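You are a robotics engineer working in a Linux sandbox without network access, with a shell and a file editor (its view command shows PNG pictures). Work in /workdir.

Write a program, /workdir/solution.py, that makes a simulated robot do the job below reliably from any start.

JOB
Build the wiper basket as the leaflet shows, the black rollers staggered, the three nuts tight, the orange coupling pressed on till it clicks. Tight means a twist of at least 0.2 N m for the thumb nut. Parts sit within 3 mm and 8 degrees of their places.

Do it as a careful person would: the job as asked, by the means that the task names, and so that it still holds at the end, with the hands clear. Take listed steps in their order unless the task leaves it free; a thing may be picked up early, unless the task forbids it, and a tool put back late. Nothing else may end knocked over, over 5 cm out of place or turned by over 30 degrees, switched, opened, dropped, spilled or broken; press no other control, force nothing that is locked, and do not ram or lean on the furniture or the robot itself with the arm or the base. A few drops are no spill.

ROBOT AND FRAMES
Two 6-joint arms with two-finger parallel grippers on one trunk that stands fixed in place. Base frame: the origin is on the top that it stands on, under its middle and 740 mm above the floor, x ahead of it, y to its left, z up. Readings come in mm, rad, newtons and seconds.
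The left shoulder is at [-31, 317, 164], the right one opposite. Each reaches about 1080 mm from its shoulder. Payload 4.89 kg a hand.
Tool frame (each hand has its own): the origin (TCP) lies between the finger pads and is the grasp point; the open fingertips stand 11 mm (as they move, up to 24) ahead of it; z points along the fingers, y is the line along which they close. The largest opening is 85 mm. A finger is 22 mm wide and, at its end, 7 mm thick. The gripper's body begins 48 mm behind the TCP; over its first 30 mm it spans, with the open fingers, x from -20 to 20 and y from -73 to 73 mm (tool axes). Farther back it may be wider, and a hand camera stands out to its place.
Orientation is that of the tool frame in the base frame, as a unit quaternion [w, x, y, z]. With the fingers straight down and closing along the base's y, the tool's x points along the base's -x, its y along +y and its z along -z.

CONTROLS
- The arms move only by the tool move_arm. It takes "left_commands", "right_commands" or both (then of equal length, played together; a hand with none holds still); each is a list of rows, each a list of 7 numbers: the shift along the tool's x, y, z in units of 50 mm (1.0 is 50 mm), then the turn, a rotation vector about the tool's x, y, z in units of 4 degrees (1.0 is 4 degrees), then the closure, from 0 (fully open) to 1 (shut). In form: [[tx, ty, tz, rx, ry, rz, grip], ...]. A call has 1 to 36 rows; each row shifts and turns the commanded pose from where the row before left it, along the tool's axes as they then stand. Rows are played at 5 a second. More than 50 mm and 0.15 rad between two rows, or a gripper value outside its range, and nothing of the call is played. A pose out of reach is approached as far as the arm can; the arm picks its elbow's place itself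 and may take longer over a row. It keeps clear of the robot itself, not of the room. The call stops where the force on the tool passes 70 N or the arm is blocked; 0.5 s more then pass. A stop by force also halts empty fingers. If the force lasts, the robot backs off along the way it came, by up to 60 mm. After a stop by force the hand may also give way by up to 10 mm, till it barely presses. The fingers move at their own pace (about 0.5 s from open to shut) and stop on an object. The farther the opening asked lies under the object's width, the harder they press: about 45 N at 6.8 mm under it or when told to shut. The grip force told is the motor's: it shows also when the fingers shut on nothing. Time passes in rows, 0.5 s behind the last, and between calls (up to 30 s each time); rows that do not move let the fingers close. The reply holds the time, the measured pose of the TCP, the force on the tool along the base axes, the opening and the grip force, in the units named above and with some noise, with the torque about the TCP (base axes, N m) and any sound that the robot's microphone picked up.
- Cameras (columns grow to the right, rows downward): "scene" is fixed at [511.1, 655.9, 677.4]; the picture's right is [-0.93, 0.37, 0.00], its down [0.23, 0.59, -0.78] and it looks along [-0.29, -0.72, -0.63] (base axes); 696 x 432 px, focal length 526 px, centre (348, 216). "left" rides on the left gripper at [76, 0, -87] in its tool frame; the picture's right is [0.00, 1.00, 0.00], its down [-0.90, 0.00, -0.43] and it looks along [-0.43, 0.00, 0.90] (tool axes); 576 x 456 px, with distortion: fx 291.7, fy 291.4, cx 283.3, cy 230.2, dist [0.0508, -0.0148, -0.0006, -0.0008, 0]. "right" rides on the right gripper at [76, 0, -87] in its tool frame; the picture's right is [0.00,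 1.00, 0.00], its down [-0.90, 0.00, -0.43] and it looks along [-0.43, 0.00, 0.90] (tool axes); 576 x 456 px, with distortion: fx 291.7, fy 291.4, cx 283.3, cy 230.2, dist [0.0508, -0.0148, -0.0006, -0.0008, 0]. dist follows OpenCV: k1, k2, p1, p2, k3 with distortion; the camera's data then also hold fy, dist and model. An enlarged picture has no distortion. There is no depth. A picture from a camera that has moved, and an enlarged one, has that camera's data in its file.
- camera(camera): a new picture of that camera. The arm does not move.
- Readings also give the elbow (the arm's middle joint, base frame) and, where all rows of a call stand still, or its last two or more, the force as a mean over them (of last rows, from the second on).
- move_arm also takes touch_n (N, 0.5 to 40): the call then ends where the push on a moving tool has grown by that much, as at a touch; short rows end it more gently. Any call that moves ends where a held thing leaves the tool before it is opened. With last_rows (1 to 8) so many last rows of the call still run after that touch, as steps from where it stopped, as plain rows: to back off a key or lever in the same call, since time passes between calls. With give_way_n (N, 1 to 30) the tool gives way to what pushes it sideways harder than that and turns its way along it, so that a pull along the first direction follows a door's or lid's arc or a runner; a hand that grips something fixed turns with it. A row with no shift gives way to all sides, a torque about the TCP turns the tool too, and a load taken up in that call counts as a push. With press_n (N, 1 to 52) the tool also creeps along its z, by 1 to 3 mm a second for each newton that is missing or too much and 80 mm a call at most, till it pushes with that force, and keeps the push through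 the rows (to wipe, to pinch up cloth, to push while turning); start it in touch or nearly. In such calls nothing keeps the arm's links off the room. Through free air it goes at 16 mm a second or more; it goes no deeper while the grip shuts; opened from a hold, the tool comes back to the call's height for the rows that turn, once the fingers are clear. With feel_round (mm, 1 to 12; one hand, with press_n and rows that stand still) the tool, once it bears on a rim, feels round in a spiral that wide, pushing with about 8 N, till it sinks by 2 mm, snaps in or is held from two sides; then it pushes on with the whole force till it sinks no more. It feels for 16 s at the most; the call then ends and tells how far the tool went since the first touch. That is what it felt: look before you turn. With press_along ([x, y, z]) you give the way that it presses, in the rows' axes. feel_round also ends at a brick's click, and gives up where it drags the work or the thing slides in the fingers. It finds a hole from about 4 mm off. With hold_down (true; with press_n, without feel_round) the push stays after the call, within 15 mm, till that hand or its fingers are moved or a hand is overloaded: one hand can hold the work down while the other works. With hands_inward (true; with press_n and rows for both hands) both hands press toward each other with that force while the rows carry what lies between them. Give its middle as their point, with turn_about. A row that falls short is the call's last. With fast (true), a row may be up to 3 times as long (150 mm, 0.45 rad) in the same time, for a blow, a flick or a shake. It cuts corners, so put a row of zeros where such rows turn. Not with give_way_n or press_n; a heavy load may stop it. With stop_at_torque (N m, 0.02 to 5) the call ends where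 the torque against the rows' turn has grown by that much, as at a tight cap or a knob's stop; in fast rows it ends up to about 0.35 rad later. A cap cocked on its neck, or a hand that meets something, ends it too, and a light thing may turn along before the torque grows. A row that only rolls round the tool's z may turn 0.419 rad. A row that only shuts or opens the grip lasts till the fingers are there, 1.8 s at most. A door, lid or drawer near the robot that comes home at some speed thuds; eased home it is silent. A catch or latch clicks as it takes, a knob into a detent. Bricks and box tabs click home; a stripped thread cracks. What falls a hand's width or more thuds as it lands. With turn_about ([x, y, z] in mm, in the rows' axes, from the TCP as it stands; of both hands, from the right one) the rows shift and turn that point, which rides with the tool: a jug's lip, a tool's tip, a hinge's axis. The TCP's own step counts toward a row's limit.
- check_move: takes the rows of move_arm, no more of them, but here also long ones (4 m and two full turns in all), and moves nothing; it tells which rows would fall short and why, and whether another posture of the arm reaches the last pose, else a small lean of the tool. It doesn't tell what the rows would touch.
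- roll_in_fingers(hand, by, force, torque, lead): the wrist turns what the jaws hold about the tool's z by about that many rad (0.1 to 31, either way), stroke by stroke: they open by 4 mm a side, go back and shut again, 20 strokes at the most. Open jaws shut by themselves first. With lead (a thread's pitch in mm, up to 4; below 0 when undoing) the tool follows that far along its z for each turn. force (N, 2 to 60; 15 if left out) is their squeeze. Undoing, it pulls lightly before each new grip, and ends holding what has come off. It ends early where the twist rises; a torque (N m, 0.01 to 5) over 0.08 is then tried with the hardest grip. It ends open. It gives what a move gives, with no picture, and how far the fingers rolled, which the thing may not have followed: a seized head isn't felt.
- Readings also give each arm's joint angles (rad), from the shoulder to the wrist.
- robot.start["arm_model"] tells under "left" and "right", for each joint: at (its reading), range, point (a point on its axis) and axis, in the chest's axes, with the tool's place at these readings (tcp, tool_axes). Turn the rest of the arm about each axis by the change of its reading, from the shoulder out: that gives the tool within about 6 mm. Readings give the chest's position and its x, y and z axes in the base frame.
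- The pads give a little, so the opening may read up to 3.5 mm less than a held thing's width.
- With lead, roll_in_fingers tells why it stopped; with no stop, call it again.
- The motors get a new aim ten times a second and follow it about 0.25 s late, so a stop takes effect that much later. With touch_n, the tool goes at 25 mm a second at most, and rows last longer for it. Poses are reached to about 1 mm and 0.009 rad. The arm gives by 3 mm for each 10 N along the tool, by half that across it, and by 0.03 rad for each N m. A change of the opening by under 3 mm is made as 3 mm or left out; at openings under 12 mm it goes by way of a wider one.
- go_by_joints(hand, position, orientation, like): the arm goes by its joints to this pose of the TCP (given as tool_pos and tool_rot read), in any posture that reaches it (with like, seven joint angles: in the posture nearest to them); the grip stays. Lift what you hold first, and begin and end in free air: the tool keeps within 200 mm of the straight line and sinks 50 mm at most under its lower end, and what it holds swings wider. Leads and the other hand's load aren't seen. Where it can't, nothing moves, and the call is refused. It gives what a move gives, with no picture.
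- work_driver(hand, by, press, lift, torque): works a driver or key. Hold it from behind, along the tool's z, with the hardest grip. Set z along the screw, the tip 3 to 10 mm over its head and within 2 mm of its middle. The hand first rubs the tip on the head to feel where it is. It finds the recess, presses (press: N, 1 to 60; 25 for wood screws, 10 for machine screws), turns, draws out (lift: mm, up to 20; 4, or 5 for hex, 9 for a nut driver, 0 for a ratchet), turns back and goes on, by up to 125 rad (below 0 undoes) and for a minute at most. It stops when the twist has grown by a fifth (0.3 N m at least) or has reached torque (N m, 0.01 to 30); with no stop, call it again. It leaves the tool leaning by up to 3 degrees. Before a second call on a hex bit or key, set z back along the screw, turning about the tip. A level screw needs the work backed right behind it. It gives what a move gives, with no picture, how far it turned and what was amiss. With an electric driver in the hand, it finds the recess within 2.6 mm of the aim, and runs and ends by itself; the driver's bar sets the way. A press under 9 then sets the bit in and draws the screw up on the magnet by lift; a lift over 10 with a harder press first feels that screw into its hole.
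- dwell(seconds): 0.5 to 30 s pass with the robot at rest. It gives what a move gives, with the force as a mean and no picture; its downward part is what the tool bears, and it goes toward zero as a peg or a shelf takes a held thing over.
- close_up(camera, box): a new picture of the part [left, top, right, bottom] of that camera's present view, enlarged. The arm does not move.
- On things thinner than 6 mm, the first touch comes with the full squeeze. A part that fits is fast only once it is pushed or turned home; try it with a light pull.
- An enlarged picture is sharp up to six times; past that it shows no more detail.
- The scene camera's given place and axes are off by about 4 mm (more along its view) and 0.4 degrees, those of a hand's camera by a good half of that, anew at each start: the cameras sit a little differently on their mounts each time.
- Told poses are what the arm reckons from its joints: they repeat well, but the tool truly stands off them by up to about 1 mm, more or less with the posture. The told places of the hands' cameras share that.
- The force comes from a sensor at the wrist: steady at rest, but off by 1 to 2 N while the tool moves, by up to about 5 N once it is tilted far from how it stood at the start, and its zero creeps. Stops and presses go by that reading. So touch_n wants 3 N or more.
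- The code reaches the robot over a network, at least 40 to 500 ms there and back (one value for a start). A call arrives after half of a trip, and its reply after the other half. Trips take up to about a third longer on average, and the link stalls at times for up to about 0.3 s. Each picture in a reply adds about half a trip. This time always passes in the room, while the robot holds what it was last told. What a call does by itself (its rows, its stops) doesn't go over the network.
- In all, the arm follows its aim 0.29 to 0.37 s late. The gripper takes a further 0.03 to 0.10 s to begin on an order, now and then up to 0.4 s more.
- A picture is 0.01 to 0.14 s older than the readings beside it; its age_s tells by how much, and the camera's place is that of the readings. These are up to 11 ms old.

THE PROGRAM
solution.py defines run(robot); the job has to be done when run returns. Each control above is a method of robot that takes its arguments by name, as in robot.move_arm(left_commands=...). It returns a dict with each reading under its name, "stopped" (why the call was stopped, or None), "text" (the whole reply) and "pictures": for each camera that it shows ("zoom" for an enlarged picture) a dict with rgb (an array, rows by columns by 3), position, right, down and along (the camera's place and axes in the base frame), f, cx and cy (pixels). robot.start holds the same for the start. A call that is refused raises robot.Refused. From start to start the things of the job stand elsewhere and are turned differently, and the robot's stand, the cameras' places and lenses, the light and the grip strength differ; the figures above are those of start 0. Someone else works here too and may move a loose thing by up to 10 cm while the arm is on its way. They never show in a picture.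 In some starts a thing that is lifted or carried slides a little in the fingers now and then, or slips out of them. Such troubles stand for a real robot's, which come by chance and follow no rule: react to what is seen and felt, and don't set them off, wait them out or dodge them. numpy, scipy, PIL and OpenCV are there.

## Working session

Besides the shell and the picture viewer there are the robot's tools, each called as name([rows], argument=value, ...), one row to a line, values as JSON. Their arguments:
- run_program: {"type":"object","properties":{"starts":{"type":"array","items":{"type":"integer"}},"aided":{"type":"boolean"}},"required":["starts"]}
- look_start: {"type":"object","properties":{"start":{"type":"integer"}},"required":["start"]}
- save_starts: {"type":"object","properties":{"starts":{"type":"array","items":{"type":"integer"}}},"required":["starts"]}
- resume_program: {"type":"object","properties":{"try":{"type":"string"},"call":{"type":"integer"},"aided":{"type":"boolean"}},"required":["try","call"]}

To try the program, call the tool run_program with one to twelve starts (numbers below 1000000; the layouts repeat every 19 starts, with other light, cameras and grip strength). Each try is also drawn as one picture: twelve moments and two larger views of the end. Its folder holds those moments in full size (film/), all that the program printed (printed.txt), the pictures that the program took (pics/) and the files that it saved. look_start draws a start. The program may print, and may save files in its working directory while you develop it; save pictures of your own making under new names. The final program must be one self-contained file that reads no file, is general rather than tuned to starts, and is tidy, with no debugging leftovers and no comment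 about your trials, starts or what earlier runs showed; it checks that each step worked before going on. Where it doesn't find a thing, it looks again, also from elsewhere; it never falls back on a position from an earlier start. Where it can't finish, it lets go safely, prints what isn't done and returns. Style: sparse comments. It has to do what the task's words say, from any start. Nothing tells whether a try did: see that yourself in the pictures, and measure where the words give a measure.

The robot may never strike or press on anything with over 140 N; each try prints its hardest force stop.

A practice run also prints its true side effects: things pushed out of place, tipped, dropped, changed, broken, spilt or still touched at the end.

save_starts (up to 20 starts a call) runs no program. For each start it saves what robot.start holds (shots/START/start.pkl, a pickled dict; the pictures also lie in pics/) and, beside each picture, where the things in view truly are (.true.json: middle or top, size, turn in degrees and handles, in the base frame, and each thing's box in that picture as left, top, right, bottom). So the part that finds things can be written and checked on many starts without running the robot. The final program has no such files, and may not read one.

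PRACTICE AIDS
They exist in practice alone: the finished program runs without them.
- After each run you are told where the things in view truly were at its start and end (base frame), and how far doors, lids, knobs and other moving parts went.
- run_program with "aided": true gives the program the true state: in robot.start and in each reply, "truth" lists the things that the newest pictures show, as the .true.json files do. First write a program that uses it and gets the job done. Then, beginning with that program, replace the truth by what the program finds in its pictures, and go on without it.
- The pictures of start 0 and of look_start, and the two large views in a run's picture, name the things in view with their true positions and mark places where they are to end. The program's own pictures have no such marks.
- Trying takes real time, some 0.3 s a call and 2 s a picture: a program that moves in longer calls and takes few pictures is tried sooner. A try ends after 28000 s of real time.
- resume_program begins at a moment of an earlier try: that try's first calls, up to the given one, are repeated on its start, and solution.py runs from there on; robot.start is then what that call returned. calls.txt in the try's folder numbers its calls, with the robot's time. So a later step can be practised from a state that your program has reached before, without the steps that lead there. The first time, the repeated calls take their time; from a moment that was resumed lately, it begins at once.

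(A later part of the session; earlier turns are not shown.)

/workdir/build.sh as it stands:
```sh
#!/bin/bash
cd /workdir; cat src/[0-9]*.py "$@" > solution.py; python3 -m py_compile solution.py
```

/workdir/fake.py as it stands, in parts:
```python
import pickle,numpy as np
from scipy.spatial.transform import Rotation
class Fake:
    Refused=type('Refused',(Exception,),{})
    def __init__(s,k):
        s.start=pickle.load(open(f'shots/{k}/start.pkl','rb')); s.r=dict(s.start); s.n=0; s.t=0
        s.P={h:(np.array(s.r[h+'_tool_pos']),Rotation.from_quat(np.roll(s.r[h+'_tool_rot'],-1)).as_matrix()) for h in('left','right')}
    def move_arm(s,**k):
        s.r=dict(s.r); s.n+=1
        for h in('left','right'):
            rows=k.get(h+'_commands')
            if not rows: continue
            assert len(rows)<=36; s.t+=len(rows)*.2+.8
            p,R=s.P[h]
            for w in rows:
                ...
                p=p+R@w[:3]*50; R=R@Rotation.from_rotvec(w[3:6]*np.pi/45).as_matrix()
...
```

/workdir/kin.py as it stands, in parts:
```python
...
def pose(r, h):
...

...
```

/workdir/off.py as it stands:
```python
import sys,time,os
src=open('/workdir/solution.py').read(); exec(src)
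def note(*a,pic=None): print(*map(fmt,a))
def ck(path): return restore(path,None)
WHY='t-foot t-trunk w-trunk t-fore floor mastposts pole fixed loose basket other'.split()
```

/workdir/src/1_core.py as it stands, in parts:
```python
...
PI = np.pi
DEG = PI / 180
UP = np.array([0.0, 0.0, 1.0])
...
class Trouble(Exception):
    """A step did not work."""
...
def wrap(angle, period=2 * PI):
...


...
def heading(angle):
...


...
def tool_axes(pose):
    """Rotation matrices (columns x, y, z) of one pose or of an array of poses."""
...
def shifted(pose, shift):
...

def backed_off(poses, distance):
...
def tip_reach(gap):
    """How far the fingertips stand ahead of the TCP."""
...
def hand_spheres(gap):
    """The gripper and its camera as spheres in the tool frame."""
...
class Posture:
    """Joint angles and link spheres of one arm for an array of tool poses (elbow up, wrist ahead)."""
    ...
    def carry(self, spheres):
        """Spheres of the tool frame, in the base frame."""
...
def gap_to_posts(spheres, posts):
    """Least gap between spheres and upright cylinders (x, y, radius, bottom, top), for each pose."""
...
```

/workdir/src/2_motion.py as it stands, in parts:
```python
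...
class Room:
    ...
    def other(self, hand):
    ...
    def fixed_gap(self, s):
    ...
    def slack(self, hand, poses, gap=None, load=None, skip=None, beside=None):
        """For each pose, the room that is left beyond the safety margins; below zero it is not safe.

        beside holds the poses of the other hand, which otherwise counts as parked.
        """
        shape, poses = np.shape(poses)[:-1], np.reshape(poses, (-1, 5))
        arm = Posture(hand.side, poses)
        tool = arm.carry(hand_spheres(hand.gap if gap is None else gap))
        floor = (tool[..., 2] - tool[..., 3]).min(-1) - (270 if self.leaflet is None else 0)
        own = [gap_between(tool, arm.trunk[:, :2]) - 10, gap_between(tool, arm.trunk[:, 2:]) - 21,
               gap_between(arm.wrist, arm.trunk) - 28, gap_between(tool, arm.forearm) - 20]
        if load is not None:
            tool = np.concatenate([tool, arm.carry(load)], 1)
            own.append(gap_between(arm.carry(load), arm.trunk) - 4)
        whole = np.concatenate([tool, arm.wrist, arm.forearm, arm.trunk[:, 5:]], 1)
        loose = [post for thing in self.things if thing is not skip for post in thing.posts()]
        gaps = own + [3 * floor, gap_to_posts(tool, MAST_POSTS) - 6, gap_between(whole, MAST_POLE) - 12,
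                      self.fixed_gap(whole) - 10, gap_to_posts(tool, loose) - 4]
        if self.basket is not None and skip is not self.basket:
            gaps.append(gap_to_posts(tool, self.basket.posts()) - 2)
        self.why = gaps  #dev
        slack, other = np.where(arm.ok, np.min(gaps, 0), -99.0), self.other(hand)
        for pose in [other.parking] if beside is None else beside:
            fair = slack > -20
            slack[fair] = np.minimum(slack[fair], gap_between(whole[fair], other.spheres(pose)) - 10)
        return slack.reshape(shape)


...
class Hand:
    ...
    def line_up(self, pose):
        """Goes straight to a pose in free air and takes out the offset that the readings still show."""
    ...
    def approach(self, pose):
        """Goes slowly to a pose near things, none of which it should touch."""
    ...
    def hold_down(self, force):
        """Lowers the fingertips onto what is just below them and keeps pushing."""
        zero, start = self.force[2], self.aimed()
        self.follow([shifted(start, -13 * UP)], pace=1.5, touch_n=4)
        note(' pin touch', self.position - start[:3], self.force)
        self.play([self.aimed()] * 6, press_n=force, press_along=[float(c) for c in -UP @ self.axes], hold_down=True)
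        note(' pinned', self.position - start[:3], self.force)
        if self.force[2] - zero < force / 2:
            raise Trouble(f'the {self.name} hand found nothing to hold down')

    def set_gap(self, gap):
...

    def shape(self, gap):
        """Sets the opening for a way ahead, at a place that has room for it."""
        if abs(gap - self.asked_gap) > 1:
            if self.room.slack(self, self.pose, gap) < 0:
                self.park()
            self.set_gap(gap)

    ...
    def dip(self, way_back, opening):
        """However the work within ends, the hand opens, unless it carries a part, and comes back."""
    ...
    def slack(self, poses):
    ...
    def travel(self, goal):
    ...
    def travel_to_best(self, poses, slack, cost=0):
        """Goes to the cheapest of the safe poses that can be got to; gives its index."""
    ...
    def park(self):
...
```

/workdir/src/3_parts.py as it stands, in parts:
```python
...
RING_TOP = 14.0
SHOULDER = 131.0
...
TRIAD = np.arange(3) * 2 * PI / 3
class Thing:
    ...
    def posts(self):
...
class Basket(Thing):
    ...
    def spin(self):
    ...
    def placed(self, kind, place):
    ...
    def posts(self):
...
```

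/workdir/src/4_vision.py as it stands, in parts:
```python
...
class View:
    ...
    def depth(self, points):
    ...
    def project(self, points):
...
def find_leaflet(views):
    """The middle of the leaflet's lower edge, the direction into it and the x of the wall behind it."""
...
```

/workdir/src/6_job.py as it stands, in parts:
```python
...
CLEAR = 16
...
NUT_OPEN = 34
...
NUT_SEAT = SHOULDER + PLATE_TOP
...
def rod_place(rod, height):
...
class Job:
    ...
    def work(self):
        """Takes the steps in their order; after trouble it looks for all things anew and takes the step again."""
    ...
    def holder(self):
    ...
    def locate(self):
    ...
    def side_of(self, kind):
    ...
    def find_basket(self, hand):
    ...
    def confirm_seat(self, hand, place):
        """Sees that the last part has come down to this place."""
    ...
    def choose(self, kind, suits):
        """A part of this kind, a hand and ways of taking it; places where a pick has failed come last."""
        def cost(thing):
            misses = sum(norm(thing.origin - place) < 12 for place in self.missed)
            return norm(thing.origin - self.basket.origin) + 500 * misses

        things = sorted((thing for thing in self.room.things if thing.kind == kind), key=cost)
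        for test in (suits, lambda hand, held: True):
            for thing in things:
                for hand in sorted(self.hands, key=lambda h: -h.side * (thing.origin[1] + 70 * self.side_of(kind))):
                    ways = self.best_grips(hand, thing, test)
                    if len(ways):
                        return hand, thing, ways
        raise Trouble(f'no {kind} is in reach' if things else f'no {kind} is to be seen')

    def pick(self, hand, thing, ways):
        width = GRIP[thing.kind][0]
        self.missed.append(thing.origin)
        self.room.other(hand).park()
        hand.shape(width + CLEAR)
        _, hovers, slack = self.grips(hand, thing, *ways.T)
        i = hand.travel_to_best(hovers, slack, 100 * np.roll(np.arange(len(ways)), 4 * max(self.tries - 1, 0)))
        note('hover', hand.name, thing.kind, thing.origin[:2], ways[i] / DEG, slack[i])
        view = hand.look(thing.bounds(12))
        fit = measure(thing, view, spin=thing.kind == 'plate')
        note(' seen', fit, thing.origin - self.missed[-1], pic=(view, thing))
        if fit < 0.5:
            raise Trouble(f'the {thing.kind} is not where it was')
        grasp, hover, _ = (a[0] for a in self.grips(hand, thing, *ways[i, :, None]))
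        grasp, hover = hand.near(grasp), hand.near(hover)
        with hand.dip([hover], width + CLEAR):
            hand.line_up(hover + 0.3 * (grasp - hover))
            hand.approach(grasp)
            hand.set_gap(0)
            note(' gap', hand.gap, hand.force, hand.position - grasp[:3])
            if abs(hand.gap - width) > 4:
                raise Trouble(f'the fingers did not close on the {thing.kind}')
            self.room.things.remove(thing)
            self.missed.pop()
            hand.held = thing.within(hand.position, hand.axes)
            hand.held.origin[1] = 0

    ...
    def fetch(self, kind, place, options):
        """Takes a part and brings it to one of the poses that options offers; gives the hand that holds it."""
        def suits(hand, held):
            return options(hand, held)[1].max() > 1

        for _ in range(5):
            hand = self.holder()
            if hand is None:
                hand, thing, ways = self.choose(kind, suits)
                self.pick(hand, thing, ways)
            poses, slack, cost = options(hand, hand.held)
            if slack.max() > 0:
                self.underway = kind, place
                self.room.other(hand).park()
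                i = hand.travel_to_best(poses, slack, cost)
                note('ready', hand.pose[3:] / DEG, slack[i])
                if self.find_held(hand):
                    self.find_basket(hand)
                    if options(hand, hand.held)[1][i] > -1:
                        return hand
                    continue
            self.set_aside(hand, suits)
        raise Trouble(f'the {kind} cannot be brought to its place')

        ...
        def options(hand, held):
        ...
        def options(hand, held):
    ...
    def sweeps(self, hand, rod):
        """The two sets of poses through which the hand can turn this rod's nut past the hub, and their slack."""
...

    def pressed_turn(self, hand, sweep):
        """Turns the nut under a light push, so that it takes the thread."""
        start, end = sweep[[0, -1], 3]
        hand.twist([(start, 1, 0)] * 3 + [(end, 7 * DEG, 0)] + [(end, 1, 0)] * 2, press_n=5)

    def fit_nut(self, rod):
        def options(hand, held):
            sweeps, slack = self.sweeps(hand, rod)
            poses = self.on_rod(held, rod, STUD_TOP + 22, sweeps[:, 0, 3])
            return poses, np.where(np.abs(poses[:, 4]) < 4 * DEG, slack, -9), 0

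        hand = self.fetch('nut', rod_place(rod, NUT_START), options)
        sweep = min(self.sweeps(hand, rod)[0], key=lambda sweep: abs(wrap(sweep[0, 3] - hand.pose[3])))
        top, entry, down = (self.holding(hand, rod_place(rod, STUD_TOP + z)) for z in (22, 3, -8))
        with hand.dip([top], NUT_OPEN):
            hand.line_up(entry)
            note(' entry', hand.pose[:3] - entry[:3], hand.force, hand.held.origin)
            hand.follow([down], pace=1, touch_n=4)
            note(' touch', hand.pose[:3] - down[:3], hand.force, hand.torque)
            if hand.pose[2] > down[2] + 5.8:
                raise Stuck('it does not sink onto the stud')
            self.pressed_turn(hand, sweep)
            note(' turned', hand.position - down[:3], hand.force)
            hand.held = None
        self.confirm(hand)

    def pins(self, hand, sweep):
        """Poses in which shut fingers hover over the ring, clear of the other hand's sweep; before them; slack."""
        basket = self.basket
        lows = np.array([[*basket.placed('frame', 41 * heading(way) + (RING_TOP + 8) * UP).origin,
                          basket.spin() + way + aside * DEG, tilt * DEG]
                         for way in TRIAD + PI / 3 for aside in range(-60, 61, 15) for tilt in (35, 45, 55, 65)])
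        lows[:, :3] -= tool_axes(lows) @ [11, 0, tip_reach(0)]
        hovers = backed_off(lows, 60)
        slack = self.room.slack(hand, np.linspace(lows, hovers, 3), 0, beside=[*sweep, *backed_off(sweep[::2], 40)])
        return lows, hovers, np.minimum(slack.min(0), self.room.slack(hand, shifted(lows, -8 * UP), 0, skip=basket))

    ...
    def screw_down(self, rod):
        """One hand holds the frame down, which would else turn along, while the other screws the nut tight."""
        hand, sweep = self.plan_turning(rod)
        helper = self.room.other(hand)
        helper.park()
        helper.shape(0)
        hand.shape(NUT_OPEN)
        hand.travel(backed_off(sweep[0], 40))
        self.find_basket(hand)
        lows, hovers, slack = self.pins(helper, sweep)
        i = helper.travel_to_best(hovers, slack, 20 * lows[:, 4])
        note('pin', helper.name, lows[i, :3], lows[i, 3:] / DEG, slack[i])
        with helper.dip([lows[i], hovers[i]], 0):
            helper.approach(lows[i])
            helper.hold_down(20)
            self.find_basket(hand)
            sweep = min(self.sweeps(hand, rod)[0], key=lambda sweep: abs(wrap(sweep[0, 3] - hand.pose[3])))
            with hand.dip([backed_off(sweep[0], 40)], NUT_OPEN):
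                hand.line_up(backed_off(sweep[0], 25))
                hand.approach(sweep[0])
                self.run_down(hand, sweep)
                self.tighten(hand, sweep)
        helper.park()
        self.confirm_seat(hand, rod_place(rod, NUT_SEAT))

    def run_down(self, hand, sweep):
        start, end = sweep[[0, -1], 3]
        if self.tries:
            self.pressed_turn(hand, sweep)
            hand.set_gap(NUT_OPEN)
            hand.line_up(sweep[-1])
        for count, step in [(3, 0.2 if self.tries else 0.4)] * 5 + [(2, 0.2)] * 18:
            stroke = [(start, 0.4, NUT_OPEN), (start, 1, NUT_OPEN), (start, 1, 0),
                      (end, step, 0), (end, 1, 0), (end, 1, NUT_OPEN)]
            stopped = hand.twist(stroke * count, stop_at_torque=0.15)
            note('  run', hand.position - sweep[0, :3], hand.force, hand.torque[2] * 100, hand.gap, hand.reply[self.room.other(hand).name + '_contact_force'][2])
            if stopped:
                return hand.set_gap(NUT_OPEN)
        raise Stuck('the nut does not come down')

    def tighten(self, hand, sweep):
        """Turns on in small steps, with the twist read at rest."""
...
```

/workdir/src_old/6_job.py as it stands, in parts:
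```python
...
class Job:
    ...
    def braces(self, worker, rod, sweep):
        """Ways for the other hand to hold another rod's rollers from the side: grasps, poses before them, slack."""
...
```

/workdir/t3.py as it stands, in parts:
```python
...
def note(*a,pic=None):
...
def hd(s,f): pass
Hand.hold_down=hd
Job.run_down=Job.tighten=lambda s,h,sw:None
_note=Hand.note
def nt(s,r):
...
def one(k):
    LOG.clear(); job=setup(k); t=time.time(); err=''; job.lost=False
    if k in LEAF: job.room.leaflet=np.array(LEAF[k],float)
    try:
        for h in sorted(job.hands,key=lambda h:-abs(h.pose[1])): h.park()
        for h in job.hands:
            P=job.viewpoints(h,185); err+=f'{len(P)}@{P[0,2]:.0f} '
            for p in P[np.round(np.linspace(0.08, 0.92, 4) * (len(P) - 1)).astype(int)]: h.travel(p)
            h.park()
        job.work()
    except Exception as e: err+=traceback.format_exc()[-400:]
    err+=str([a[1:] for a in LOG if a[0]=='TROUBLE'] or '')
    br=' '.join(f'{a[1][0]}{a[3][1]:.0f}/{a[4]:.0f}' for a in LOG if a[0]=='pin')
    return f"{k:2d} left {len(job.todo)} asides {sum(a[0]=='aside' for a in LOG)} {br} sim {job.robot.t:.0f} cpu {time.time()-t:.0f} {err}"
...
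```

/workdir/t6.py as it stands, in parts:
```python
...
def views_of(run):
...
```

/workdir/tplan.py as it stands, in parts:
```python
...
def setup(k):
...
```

```bash
cd /workdir && cat > t11.py <<'E'
exec(open('t6.py').read().split("if __name__")[0])
class NoWay(Exception): pass
job,V,fs=views_of('runs/027_start0'); l=find_leaflet(V); print(l)
back=heading(l[2]); side=heading(l[2]+PI/2); f=np.r_[l[:2],0]
C=[f+210*side,f-210*side,f-210*side+265*UP+134*back,f+210*side+265*UP+134*back,f+210*side]
ims=[]
for v in V:
    im=np.uint8(v.rgb).copy()
    for a,b in zip(C,C[1:]):
        p=np.linspace(a,b,40); p=p[v.depth(p)>20]
        for u in v.project(p): cv2.circle(im,(int(u[0]),int(u[1])),1,(255,0,0),-1)
    ims.append(cv2.resize(im,(576,456)))
ims.append(ims[0]*0)
Image.fromarray(np.vstack([np.hstack(ims[:3]),np.hstack(ims[3:])])).resize((1500,792)).save('tmp.png')
E
python3 t11.py
```

```text
[ -98.  -104.     3.3 -330. ]
```

View /workdir/tmp.png

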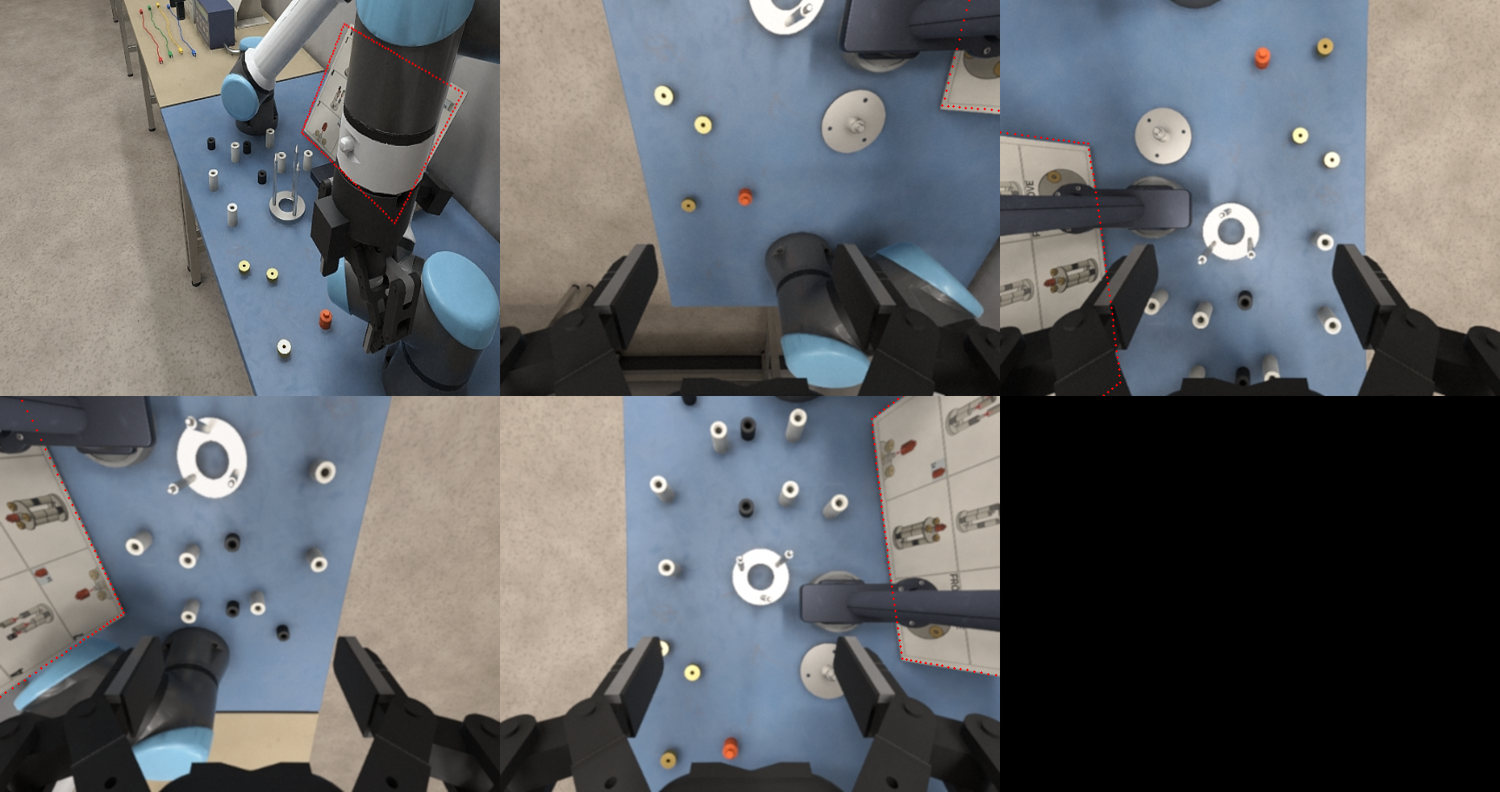

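```bash
cd /workdir && python3 - <<'E'
def sub(path, a, b, n=1):
    s=open(path).read(); assert s.count(a)>=1, (path,a); open(path,'w').write(s.replace(a,b,n))
m='src/2_motion.py'
sub(m,"whole = np.concatenate([tool, arm.wrist, arm.forearm, arm.trunk[:, 5:]], 1)","whole = np.concatenate([arm.trunk[:, 5:], arm.forearm, arm.wrist, tool], 1)")
sub(m,"self.fixed_gap(whole) - 10, gap_to_posts(tool, loose) - 4]","5 * self.fixed_gap(whole[:, :5]), self.fixed_gap(whole[:, 5:]) - 10, gap_to_posts(tool, loose) - 4]")
j='src/6_job.py'
sub(j,"""        for test in (suits, lambda hand, held: True):
            for thing in things:
                for hand in sorted(self.hands, key=lambda h: -h.side * (thing.origin[1] + 70 * self.side_of(kind))):
""","""        for test in (suits, lambda hand, held: True):
            for thing in things:
                for hand in sorted(self.hands, key=lambda h: -h.side * (thing.origin[1] + 70 * self.side_of(kind)),
                                   reverse=self.tries in (3, 5)):
""")
sub(j,"""        def suits(hand, held):
            return options(hand, held)[1].max() > 1

        for _ in range(5):""","""        def suits(hand, held):
            return hand is not barred and options(hand, held)[1].max() > 1

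        barred = self.holder() if self.tries in (3, 5) else None
        for _ in range(5):""")
sub(j,"""            if slack.max() > 0:
                self.underway""","""            if slack.max() > 0 and hand is not barred:
                self.underway""")
sub(j,"(RING_TOP + 8) * UP","(RING_TOP + 12) * UP")
sub(j,"shifted(lows, -8 * UP)","shifted(lows, -12 * UP)")
sub(m,"shifted(start, -13 * UP)","shifted(start, -18 * UP)")
E
sed -i "s/WHY=.*/WHY='t-foot t-trunk w-trunk t-fore floor mastposts pole shoulder fixed loose basket other'.split()/" off.py; ./build.sh dev.py && export OMP_NUM_THREADS=1 && time python3 t3.py
```

```text
 0 left 0 asides 0 r55/11 l45/10 l45/10 sim 593 cpu 11 34@185 33@185 
 1 left 0 asides 2 l45/9 l45/9 r45/9 sim 611 cpu 9 34@185 34@185 
 2 left 0 asides 3 r45/5 l55/2 r45/5 sim 666 cpu 10 34@185 34@185 
 3 left 0 asides 1 r45/10 r45/10 r45/10 sim 578 cpu 8 34@185 29@185 
 4 left 0 asides 1 l45/10 l45/10 r55/9 sim 661 cpu 14 33@185 34@185 
 5 left 0 asides 2 r45/5 r55/2 r45/5 sim 607 cpu 8 33@185 34@185 
 6 left 7 asides 1  sim 374 cpu 7 34@185 34@185 [('nut on rod 1 tight', Trouble('there is no room for both hands at the basket'))]
 7 left 0 asides 3 r45/9 l45/10 l45/10 sim 651 cpu 9 34@185 33@185 
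 8 left 0 asides 2 l45/1 l45/1 l45/1 sim 603 cpu 10 34@185 34@185 
 9 left 0 asides 1 l45/9 l45/9 l45/10 sim 567 cpu 8 33@185 33@185 
10 left 0 asides 1 l45/10 l45/10 l45/10 sim 656 cpu 12 34@185 34@185 
11 left 0 asides 1 r55/11 r55/11 r55/11 sim 589 cpu 10 34@185 34@185 
12 left 0 asides 1 r45/10 r45/10 r45/10 sim 598 cpu 9 34@185 34@185 
13 left 0 asides 1 l45/10 l45/10 l45/10 sim 668 cpu 14 34@185 33@185 
14 left 0 asides 1 l55/9 l55/9 l55/9 sim 573 cpu 9 34@185 34@185 
15 left 7 asides 0  sim 358 cpu 7 34@185 34@185 [('nut on rod 1 tight', Trouble('there is no room for both hands at the basket'))]
16 left 0 asides 2 r45/10 r45/10 r45/10 sim 622 cpu 9 34@185 33@185 
17 left 0 asides 1 l45/10 l45/10 l45/10 sim 582 cpu 8 34@185 34@185 
Trouble with "nut on rod 1 tight": there is no room for both hands at the basket.
Trouble with "nut on rod 1 tight": there is no room for both hands at the basket.
18 left 0 asides 0 l45/9 l45/9 r45/9 sim 581 cpu 7 33@185 33@185 
real	1m30.526s
user	2m44.600s
sys	0m12.026s
```

```bash
cd /workdir && cat > t10.py <<'E'
exec(open('tplan.py').read())
np.set_printoptions(precision=0,suppress=True,linewidth=250)
WHY='t-foot t-trunk w-trunk t-fore floor mastposts pole shoulder fixed loose basket other'.split()
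for k in (6,8):
 job=setup(k); b=job.basket; print(b.origin,b.spin()/DEG,job.room.leaflet)
 for h in job.hands: h.park()
 b.fitted=[('long roller',rod_place(r,z)) for r in range(3) for z in (14,50,86)]+[('plate',SHOULDER*UP)]
 job.room.things=[t for t in job.room.things if t.kind in('nut','coupling')]
 for rod in range(3):
  for hand in job.hands:
    for sweep,s in zip(*job.sweeps(hand,rod)):
        if s<0: continue
        o=job.room.other(hand); g,hv,sl=job.pins(o,sweep); 
        for k in np.argsort(-sl)[:1]:
          job.room.slack(o,np.linspace(g[k],hv[k],3),0,beside=sweep); w=np.array(job.room.why).min(1)
          print(rod,hand.name,s.round(),'pin',sl[k].round(1),g[k,:3],g[k,3:]/DEG,WHY[w.argmin()],w.min().round(1))
E
python3 t10.py
```

```text
[217.  -1.   0.] 177.00000000000003 [340. -68.  -0. 625.]
0 left 62.0 pin -7.4 [264. -15.  49.] [297.  55.] basket -7.4
0 left 62.0 pin -7.4 [264. -15.  49.] [297.  55.] basket -7.4
0 right 62.0 pin -7.4 [206.  47.  49.] [417.  55.] basket -7.4
0 right 62.0 pin -7.4 [206.  47.  49.] [417.  55.] basket -7.4
1 left 62.0 pin 1.0 [186. -40.  51.] [207.  45.] mastposts 4.5
1 right 62.0 pin -3.2 [189.  38.  51.] [522.  45.] basket -3.2
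1 right 62.0 pin -3.2 [189.  38.  51.] [522.  45.] basket -3.2
2 left 62.0 pin 4.5 [186. -40.  51.] [207.  45.] mastposts 4.5
2 left 62.0 pin 4.5 [186. -40.  51.] [207.  45.] mastposts 4.5
2 right 62.0 pin -3.2 [189.  38.  51.] [522.  45.] basket -3.2
[208.  19.   0.] -175.0 [ 365. -115.    0.  625.]
0 left 62.0 pin -3.2 [194. -27.  51.] [-70.  45.] basket -3.2
0 left 62.0 pin -3.2 [194. -27.  51.] [-70.  45.] basket -3.2
0 right 62.0 pin -3.2 [255.  30.  51.] [50. 45.] basket -3.2
0 right 62.0 pin -3.2 [255.  30.  51.] [50. 45.] basket -3.2
1 left 62.0 pin -0.8 [183. -24.  51.] [-145.   45.] mastposts -0.8
1 right 62.0 pin 0.6 [176.  57.  51.] [155.  45.] mastposts 0.6
1 right 62.0 pin 0.6 [176.  57.  51.] [155.  45.] mastposts 0.6
2 left 62.0 pin -0.8 [183. -24.  51.] [-145.   45.] mastposts -0.8
2 left 62.0 pin -0.8 [183. -24.  51.] [-145.   45.] mastposts -0.8
2 right 62.0 pin 0.6 [176.  57.  51.] [155.  45.] mastposts 0.6
```

```bash
cd /workdir && cat > t10.py <<'E'
exec(open('tplan.py').read())
np.set_printoptions(precision=0,suppress=True,linewidth=250)
WHY='t-foot t-trunk w-trunk t-fore floor mastposts pole shoulder fixed loose basket other'.split()
for k in (6,):
 job=setup(k); b=job.basket; print(b.origin,b.spin()/DEG,job.room.leaflet)
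 for h in job.hands: h.park()
 b.fitted=[('long roller',rod_place(r,z)) for r in range(3) for z in (14,50,86)]+[('plate',SHOULDER*UP)]
 job.room.things=[t for t in job.room.things if t.kind in('nut','coupling')]
 hand=job.hands[0]; sweep=job.sweeps(hand,0)[0][1]
 o=job.room.other(hand); g,hv,sl=job.pins(o,sweep)
 s=job.room.slack(o,np.linspace(g,hv,3),0,beside=sweep).min(0); w=np.array(job.room.why).reshape(11,3,-1).min(1)
 for a in range(9):
    print(-60+15*a,[f'{s[i]:.0f} '+(WHY[w[:,i].argmin()] if abs(w[:,i].min()-s[i])<.01 else 'other') for i in range(4*a,4*a+4)])
E
python3 t10.py
```

```text
[217.  -1.   0.] 177.00000000000003 [340. -68.  -0. 625.]
-60 ['-25 mastposts', '-56 pole', '-54 pole', '-50 pole']
-45 ['-28 other', '-19 other', '-9 mastposts', '-29 mastposts']
-30 ['-32 other', '-12 other', '-8 mastposts', '-17 floor']
-15 ['-99 other', '-99 other', '-99 other', '-99 other']
0 ['-99 other', '-99 other', '-99 other', '-99 other']
15 ['-99 other', '-99 other', '-99 other', '-99 other']
30 ['-99 other', '-99 other', '-99 other', '-99 other']
45 ['-17 other', '-99 other', '-99 other', '-99 other']
60 ['-17 other', '-12 basket', '-7 basket', '-17 floor']
```

```bash
cd /workdir && cat >> t10.py <<'E'
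 i=34; P=np.linspace(g[i],hv[i],3); A=Posture(o.side,P); S=A.carry(hand_spheres(0)); posts=b.posts()
 G=np.array([[[gap_to_posts(S[k:k+1,j:j+1],[p])[0] for p in posts] for j in range(S.shape[1])] for k in range(3)])
 k,j,p=np.unravel_index(G.argmin(),G.shape); print(k,hand_spheres(0)[j],S[k,j],posts[p],G.min())
 A=Posture(o.side,g); print(A.bend.reshape(9,4).round(2)*100,A.roll.reshape(9,4)*100)
E
python3 t10.py | tail -20
```

```text
[217.  -1.   0.] 177.00000000000003 [340. -68.  -0. 625.]
-60 ['-25 mastposts', '-56 pole', '-54 pole', '-50 pole']
-45 ['-28 other', '-19 other', '-9 mastposts', '-29 mastposts']
-30 ['-32 other', '-12 other', '-8 mastposts', '-17 floor']
-15 ['-99 other', '-99 other', '-99 other', '-99 other']
0 ['-99 other', '-99 other', '-99 other', '-99 other']
15 ['-99 other', '-99 other', '-99 other', '-99 other']
30 ['-99 other', '-99 other', '-99 other', '-99 other']
45 ['-17 other', '-99 other', '-99 other', '-99 other']
60 ['-17 other', '-12 basket', '-7 basket', '-17 floor']
0 [  0. -24. -22.  12.] [230. -52.  61.  12.] (np.float64(233.34365799062368), np.float64(-33.07623487078125), 13, np.float64(50.000000000000014), np.float64(95.00000000000001)) -5.395883548562701Traceback (most recent call last):
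  File "/workdir/t10.py", line 17, in <module>
    A=Posture(o.side,g); print(A.bend.reshape(9,4).round(2)*100,A.roll.reshape(9,4)*100)
                               ~~~~~~~~~~~~~~^^^^^
ValueError: cannot reshape array of size 108 into shape (9,4)
```

```bash
cd /workdir && sed -i '$d' t10.py && cat >> t10.py <<'E'
 A=Posture(o.side,g[:36]); print(np.c_[A.bend.reshape(9,4)*100,A.roll.reshape(9,4)*100])
 g=g[:36].copy(); g[:,3]+=PI; g[:,4]*=-1; hv=backed_off(g,60)
 s=job.room.slack(o,np.linspace(g,hv,3),0,beside=sweep).min(0); w=np.array(job.room.why).reshape(11,3,-1).min(1)
 for a in range(9):
    print(-60+15*a,[f'{s[i]:.0f} '+(WHY[w[:,i].argmin()] if abs(w[:,i].min()-s[i])<.01 else 'other') for i in range(4*a,4*a+4)])
E
python3 t10.py | tail -18
```

```text
[[ 245.  245.  244.  242.  124.  132.  141.  150.]
 [ 255.  257.  256.  252.   90.   93.   94.   90.]
 [ 264.  267.  267.  261.   55.   56.   54.   48.]
 [ 271.  277.  277.  271.   22.   22.   21.   18.]
 [ 277.  285.  287.  282.  -13.  -13.  -13.  -11.]
 [ 279.  290.  295.  290.  -48.  -51.  -53.  -54.]
 [ 277.  289.  297.  301.  -85.  -94. -105. -120.]
 [ 271.  280.  287.  291. -122. -136. -155. -183.]
 [ 262.  267.  269.  269. -156. -173. -195. -223.]]
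-60 ['-27 other', '-56 pole', '-54 pole', '-50 pole']
-45 ['-26 other', '-37 other', '-29 other', '-29 mastposts']
-30 ['-27 other', '-26 other', '-23 other', '-14 mastposts']
-15 ['-99 other', '-99 other', '-99 other', '-99 other']
0 ['-99 other', '-99 other', '-99 other', '-99 other']
15 ['-99 other', '-99 other', '-99 other', '-99 other']
30 ['-99 other', '-99 other', '-99 other', '-99 other']
45 ['-34 other', '-99 other', '-99 other', '-99 other']
60 ['-32 other', '-25 other', '-7 basket', '-3 basket']
```

```bash
cd /workdir && python3 - <<'E'
j='src/6_job.py'
s=open(j).read()
a=s.index("    def pins(self"); b=s.index("    def run_down")
s=s[:a]+'''    def braces(self, hand, rod, sweep):
        """Ways to hold the frame, clear of the other hand's sweep: the poses, their slack and the opening.

        The hand grips another rod's rollers from the side or, where that has more room, presses on the ring.
        """
        basket = self.basket

        def poses_toward(places, azimuths, asides, tilts):
            return np.array([[*basket.placed('frame', place).origin, basket.spin() + azimuth + aside * DEG, tilt * DEG]
                             for place, azimuth in zip(places, azimuths) for aside in asides for tilt in tilts])

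        others = [other for other in range(3) if other != rod] * 2
        grips = backed_off(poses_toward(map(rod_place, others, (60, 60, 100, 100)), TRIAD[others],
                                        range(-64, 65, 8), (42, 54, 66, 78)), 8)
        pins = poses_toward(41 * heading(TRIAD + PI / 3) + (RING_TOP + 12) * UP, TRIAD + PI / 3,
                            range(-45, 46, 9), (35, 45, 55))
        pins[:, :3] -= tool_axes(pins) @ [11, 0, tip_reach(0)]
        beside = [*sweep, *backed_off(sweep[::2], 40)]
        ways = [(poses, self.room.slack(hand, np.linspace(poses, backed_off(poses, 55), 3), gap, beside=beside).min(0), gap)
                for poses, gap in ((grips, 26 + CLEAR), (pins, 0))]
        return max(ways, key=lambda way: way[1].max())

    def plan_turning(self, rod):
        """The hand that turns the nut and its sweep, such that they leave room for the other hand."""
        plans = [(min(slack, self.braces(self.room.other(hand), rod, sweep)[1].max(), 4), -hand.pose[2], hand, sweep)
                 for hand in self.hands for sweep, slack in zip(*self.sweeps(hand, rod)) if slack > 0]
        note('plans', *[plan[0] for plan in plans])
        plans = sorted((plan for plan in plans if plan[0] > 0), key=lambda plan: plan[:2], reverse=True)
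        if not plans:
            raise Trouble('there is no room for both hands at the basket')
        return plans[self.tries // 2 % len(plans)][2:]

    def screw_down(self, rod):
        """One hand holds the frame, which would else turn along, while the other screws the nut tight."""
        hand, sweep = self.plan_turning(rod)
        helper = self.room.other(hand)
        poses, slack, opening = self.braces(helper, rod, sweep)
        helper.park()
        helper.shape(opening)
        hand.shape(NUT_OPEN)
        hand.travel(backed_off(sweep[0], 40))
        self.find_basket(hand)
        poses, slack, opening = self.braces(helper, rod, sweep)
        helper.shape(opening)
        i = helper.travel_to_best(backed_off(poses, 55), slack, 20 * poses[:, 4])
        note('pin', helper.name, poses[i, :3], poses[i, 3:] / DEG, slack[i], opening)
        with helper.dip([poses[i], backed_off(poses[i], 55)], opening):
            helper.line_up(backed_off(poses[i], 40))
            helper.approach(poses[i])
            if opening:
                helper.grip(26)
            else:
                helper.hold_down(20)
            self.find_basket(hand)
            sweep = self.nearest_sweep(hand, rod)
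            with hand.dip([backed_off(sweep[0], 40)], NUT_OPEN):
                hand.line_up(backed_off(sweep[0], 25))
                hand.approach(sweep[0])
                self.run_down(hand, sweep)
                self.tighten(hand, sweep)
        helper.park()
        self.confirm_seat(hand, rod_place(rod, NUT_SEAT))

'''+s[b:]
s=s.replace('''        sweep = min(self.sweeps(hand, rod)[0], key=lambda sweep: abs(wrap(sweep[0, 3] - hand.pose[3])))
        top, entry''','''        sweep = self.nearest_sweep(hand, rod)
        top, entry''')
s=s.replace('''    def pressed_turn''','''    def nearest_sweep(self, hand, rod):
        return min(self.sweeps(hand, rod)[0], key=lambda sweep: abs(wrap(sweep[0, 3] - hand.pose[3])))

    def pressed_turn''')
s=s.replace('''            hand.set_gap(0)
            note(' gap', hand.gap, hand.force, hand.position - grasp[:3])
            if abs(hand.gap - width) > 4:
                raise Trouble(f'the fingers did not close on the {thing.kind}')
''','''            hand.grip(width)
''')
s=s.replace('''        poses, slack, opening = self.braces(helper, rod, sweep)
        helper.park()
        helper.shape(opening)
        hand.shape''','''        helper.park()
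        hand.shape''')
open(j,'w').write(s)
m='src/2_motion.py'
s=open(m).read()
s=s.replace('''    def shape(self''','''    def grip(self, width):
        self.set_gap(0)
        note(' gap', self.gap, self.force)
        if abs(self.gap - width) > 4:
            raise Trouble(f'the {self.name} hand did not find its grip')

    def shape(self''')
open(m,'w').write(s)
s=open('t3.py').read()
s=s.replace("Hand.hold_down=hd","Hand.hold_down=hd\ndef gr(s,w): s.set_gap(0); s.gap=w\nHand.grip=gr").replace("/{a[4]:.0f}'","/{a[4]:.0f}{\"pg\"[a[5]>0]}'")
open('t3.py','w').write(s)
E
./build.sh dev.py && export OMP_NUM_THREADS=1 && time python3 t3.py
```

```text
 0 left 0 asides 0 r55/8p r55/8p l55/11p sim 591 cpu 13 34@185 33@185 
 1 left 0 asides 2 l45/9p l45/9p l55/10p sim 598 cpu 10 34@185 34@185 
 2 left 0 asides 3 l42/5g l42/5g l66/5g sim 644 cpu 10 34@185 34@185 
 3 left 0 asides 1 r55/11p r55/11p r55/11p sim 586 cpu 10 34@185 29@185 
 4 left 0 asides 1 r55/10p r55/10p r55/10p sim 619 cpu 13 33@185 34@185 
 5 left 0 asides 2 l42/5g l42/5g r45/7p sim 602 cpu 10 33@185 34@185 
 6 left 0 asides 3 l42/5g l42/5g r54/5g sim 644 cpu 11 34@185 34@185 
 7 left 0 asides 3 l55/11p l55/11p l55/11p sim 639 cpu 11 34@185 33@185 
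 8 left 0 asides 2 l42/5g l42/5g r54/5g sim 617 cpu 11 34@185 34@185 
 9 left 0 asides 1 l45/9p l45/9p l45/9p sim 569 cpu 10 33@185 33@185 
10 left 0 asides 1 r55/10p r45/9p r45/9p sim 599 cpu 15 34@185 34@185 
11 left 0 asides 1 r45/10p r45/10p r45/10p sim 593 cpu 10 34@185 34@185 
12 left 0 asides 1 l55/10p r45/10p r45/10p sim 589 cpu 10 34@185 34@185 
13 left 0 asides 1 r55/10p r55/10p r55/10p sim 593 cpu 13 34@185 33@185 
14 left 0 asides 1 l55/10p l55/10p l55/10p sim 576 cpu 12 34@185 34@185 
15 left 0 asides 1 l42/5g l42/5g r54/5g sim 592 cpu 10 34@185 34@185 
16 left 0 asides 2 l55/10p l55/10p l55/10p sim 596 cpu 11 34@185 33@185 
17 left 0 asides 1 l45/10p l45/10p r55/8p sim 582 cpu 9 34@185 34@185 
18 left 0 asides 0 l45/9p r55/8p r45/9p sim 560 cpu 9 33@185 33@185 
real	1m46.449s
user	3m11.845s
sys	0m12.380s
```

run_program(starts=[19,21,25,30])

```text
start 19: the program ran to its end; ended at 2061 s after 646 calls; force stops 0; side effects: none; picture: runs/031_start19/film.png
truly, at the start (base frame, mm): wiper frame middle [124.0, -42.0, 73.0], turned 66.0 degrees; short roller middle [247.0, -352.0, 13.0], turned 102.0 degrees; long roller middle [66.0, -291.0, 23.0], turned 90.0 degrees; long roller middle [0.0, -158.0, 23.0], turned 65.0 degrees; long roller middle [78.0, -181.0, 23.0], turned 58.0 degrees; short roller middle [146.0, -293.0, 13.0], turned 119.0 degrees; long roller middle [289.0, -188.0, 23.0], turned 75.0 degrees; long roller middle [192.0, -273.0, 23.0], turned 101.0 degrees; long roller middle [278.0, -56.0, 23.0], turned 101.0 degrees; short roller middle [149.0, -161.0, 13.0], turned 125.0 degrees; top plate middle [5.0, 124.0, 20.0], turned 102.0 degrees; thumb nut middle [243.0, 123.0, 8.0], turned 105.0 degrees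; thumb nut middle [297.0, 81.0, 8.0], turned 75.0 degrees; thumb nut middle [283.0, 272.0, 8.0], turned 92.0 degrees; drive coupling middle [177.0, 255.0, 16.0], turned 76.0 degrees
truly, at the end (base frame, mm): wiper frame middle [129.0, -38.0, 73.0], turned 51.0 degrees; long roller middle [134.0, -3.0, 107.0], turned 66.0 degrees; long roller middle [156.0, -61.0, 62.0], turned 56.0 degrees; long roller middle [134.0, -2.0, 37.0], turned 51.0 degrees; short roller middle [134.0, -3.0, 72.0], turned 54.0 degrees; long roller middle [157.0, -61.0, 107.0], turned 89.0 degrees; long roller middle [95.0, -51.0, 37.0], turned 93.0 degrees; short roller middle [157.0, -61.0, 27.0], turned 113.0 degrees; top plate middle [129.0, -39.0, 151.0], turned 51.0 degrees; thumb nut middle [157.0, -61.0, 144.0], turned 82.0 degrees; thumb nut middle [134.0, -3.0, 144.0], turned -25.0 degrees; thumb nut middle [95.0, -51.0, 144.0], turned -8.0 degrees; drive coupling middle [177.0, 255.0, 16.0], turned 76.0 degrees
Trouble with "nut on rod 3 tight": the nut does not come down.
Trouble with "nut on rod 3 tight": the rows must be a list of 1 to 36 entries.
Trouble with "nut on rod 3 tight": the rows must be a list of 1 to 36 entries.
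Trouble with "nut on rod 3 tight": the rows must be a list of 1 to 36 entries.
Trouble with "nut on rod 3 tight": the rows must be a list of 1 to 36 entries.
Trouble with "nut on rod 3 tight": the rows must be a list of 1 to 36 entries.
Trouble with "nut on rod 3 tight": the rows must be a list of 1 to 36 entries.
Trouble with "nut on rod 3 tight": the rows must be a list of 1 to 36 entries.
Not done: nut on rod 3 tight; coupling on the hub; coupling pressed home.

start 21: the program ran to its end; ended at 1441 s after 549 calls; force stops 0; side effects: none; picture: runs/031_start21/film.png
truly, at the start (base frame, mm): wiper frame middle [208.0, 20.0, 73.0], turned -108.0 degrees; long roller middle [314.0, 300.0, 23.0], turned -93.0 degrees; long roller middle [295.0, 171.0, 23.0], turned -68.0 degrees; long roller middle [216.0, 171.0, 23.0], turned -79.0 degrees; short roller middle [39.0, 268.0, 13.0], turned -110.0 degrees; long roller middle [15.0, 161.0, 23.0], turned -102.0 degrees; long roller middle [152.0, 179.0, 23.0], turned -104.0 degrees; short roller middle [96.0, 53.0, 13.0], turned -85.0 degrees; top plate middle [212.0, -176.0, 20.0], turned -86.0 degrees; thumb nut middle [100.0, -44.0, 8.0], turned -106.0 degrees; thumb nut middle [125.0, -174.0, 8.0], turned -80.0 degrees; drive coupling middle [237.0, -309.0, 16.0], turned -114.0 degrees; leaflet middle [452.0, 27.0, 133.0], turned -90.0 degrees
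truly, at the end (base frame, mm): wiper frame middle [204.0, 19.0, 73.0], turned -124.0 degrees; long roller middle [174.0, 39.0, 107.0], turned -109.0 degrees; long roller middle [174.0, 39.0, 62.0], turned -85.0 degrees; long roller middle [202.0, -18.0, 37.0], turned -83.0 degrees; short roller middle [174.0, 39.0, 27.0], turned -114.0 degrees; top plate middle [204.0, 20.0, 151.0], turned -124.0 degrees; thumb nut middle [174.0, 39.0, 144.0], turned 101.0 degrees; thumb nut middle [125.0, -174.0, 8.0], turned -80.0 degrees; drive coupling middle [237.0, -309.0, 16.0], turned -114.0 degrees
Trouble with "nut on rod 1 tight": the nut does not come down.
Trouble with "nut on rod 1 tight": the rows must be a list of 1 to 36 entries.
Trouble with "nut on rod 1 tight": the rows must be a list of 1 to 36 entries.
Trouble with "nut on rod 1 tight": the rows must be a list of 1 to 36 entries.
Trouble with "nut on rod 1 tight": the rows must be a list of 1 to 36 entries.
Trouble with "nut on rod 1 tight": the rows must be a list of 1 to 36 entries.
Trouble with "nut on rod 1 tight": the rows must be a list of 1 to 36 entries.
Trouble with "nut on rod 1 tight": the rows must be a list of 1 to 36 entries.
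Not done: nut on rod 1 tight; nut on rod 2; nut on rod 2 tight; nut on rod 3; nut on rod 3 tight; coupling on the hub; coupling pressed home.

start 25: the program ran to its end; ended at 1524 s after 558 calls; force stops 0; side effects: none; picture: runs/031_start25/film.png
truly, at the start (base frame, mm): wiper frame middle [217.0, -1.0, 73.0], turned -93.0 degrees; short roller middle [-12.0, 124.0, 13.0], turned -89.0 degrees; long roller middle [261.0, 193.0, 23.0], turned -125.0 degrees; long roller middle [189.0, 87.0, 23.0], turned -90.0 degrees; short roller middle [161.0, 170.0, 13.0], turned -64.0 degrees; long roller middle [268.0, 294.0, 23.0], turned -83.0 degrees; long roller middle [139.0, 219.0, 23.0], turned -95.0 degrees; long roller middle [226.0, 132.0, 23.0], turned -92.0 degrees; short roller middle [112.0, 155.0, 13.0], turned -76.0 degrees; thumb nut middle [100.0, -43.0, 8.0], turned -61.0 degrees; thumb nut middle [10.0, -194.0, 8.0], turned -128.0 degrees; leaflet middle [436.0, -70.0, 133.0], turned -91.0 degrees
truly, at the end (base frame, mm): wiper frame middle [211.0, -4.0, 73.0], turned -115.0 degrees; long roller middle [178.0, 12.0, 62.0], turned -75.0 degrees; long roller middle [214.0, -39.0, 37.0], turned -91.0 degrees; short roller middle [178.0, 12.0, 27.0], turned -72.0 degrees; long roller middle [178.0, 12.0, 107.0], turned -118.0 degrees; long roller middle [240.0, 18.0, 37.0], turned -90.0 degrees; short roller middle [215.0, -40.0, 72.0], turned -76.0 degrees; top plate middle [210.0, -4.0, 151.0], turned -114.0 degrees; thumb nut middle [178.0, 11.0, 144.0], turned 158.0 degrees; thumb nut middle [76.0, -257.0, 8.0], turned -66.0 degrees; thumb nut middle [10.0, -194.0, 8.0], turned -128.0 degrees; drive coupling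 middle [182.0, -267.0, 16.0], turned -85.0 degrees
Trouble with "nut on rod 1 tight": the nut does not come down.
Trouble with "nut on rod 1 tight": the rows must be a list of 1 to 36 entries.
Trouble with "nut on rod 1 tight": the rows must be a list of 1 to 36 entries.
Trouble with "nut on rod 1 tight": the rows must be a list of 1 to 36 entries.
Trouble with "nut on rod 1 tight": the rows must be a list of 1 to 36 entries.
Trouble with "nut on rod 1 tight": the rows must be a list of 1 to 36 entries.
Trouble with "nut on rod 1 tight": the rows must be a list of 1 to 36 entries.
Trouble with "nut on rod 1 tight": the rows must be a list of 1 to 36 entries.
Not done: nut on rod 1 tight; nut on rod 2; nut on rod 2 tight; nut on rod 3; nut on rod 3 tight; coupling on the hub; coupling pressed home.

start 30: the program ran to its end; ended at 1991 s after 639 calls; force stops 0; side effects: none; picture: runs/031_start30/film.png
truly, at the start (base frame, mm): wiper frame middle [112.0, 10.0, 73.0], turned 91.0 degrees; short roller middle [163.0, -340.0, 13.0], turned 58.0 degrees; long roller middle [-30.0, -287.0, 23.0], turned 74.0 degrees; long roller middle [86.0, -113.0, 23.0], turned 114.0 degrees; long roller middle [1.0, -171.0, 23.0], turned 109.0 degrees; short roller middle [256.0, -214.0, 13.0], turned 88.0 degrees; long roller middle [94.0, -228.0, 23.0], turned 87.0 degrees; long roller middle [292.0, -128.0, 23.0], turned 78.0 degrees; long roller middle [91.0, -166.0, 23.0], turned 54.0 degrees; short roller middle [207.0, -41.0, 13.0], turned 118.0 degrees; top plate middle [59.0, 141.0, 20.0], turned 75.0 degrees; thumb nut middle [155.0, 124.0, 8.0], turned 72.0 degrees; thumb nut middle [248.0, 190.0, 8.0], turned 94.0 degrees; thumb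 nut middle [203.0, 303.0, 8.0], turned 106.0 degrees; drive coupling middle [50.0, 288.0, 16.0], turned 100.0 degrees
truly, at the end (base frame, mm): wiper frame middle [112.0, 21.0, 73.0], turned 68.0 degrees; long roller middle [146.0, 8.0, 62.0], turned 88.0 degrees; long roller middle [146.0, 8.0, 107.0], turned 66.0 degrees; short roller middle [146.0, 8.0, 27.0], turned 94.0 degrees; top plate middle [113.0, 22.0, 151.0], turned 68.0 degrees; thumb nut middle [146.0, 8.0, 144.0], turned 43.0 degrees; thumb nut middle [108.0, 57.0, 144.0], turned 154.0 degrees; thumb nut middle [203.0, 303.0, 8.0], turned 106.0 degrees; drive coupling middle [50.0, 288.0, 16.0], turned 100.0 degrees; leaflet middle [-209.0, 16.0, 133.0], turned 91.0 degrees
Trouble with "top plate on the rods": the plate has slipped out of the fingers.
Trouble with "nut on rod 2 tight": the nut does not come down.
Trouble with "nut on rod 2 tight": the rows must be a list of 1 to 36 entries.
Trouble with "nut on rod 2 tight": the rows must be a list of 1 to 36 entries.
Trouble with "nut on rod 2 tight": the rows must be a list of 1 to 36 entries.
Trouble with "nut on rod 2 tight": the rows must be a list of 1 to 36 entries.
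Trouble with "nut on rod 2 tight": the rows must be a list of 1 to 36 entries.
Trouble with "nut on rod 2 tight": the rows must be a list of 1 to 36 entries.
Trouble with "nut on rod 2 tight": the rows must be a list of 1 to 36 entries.
Not done: nut on rod 2 tight; nut on rod 3; nut on rod 3 tight; coupling on the hub; coupling pressed home.
```

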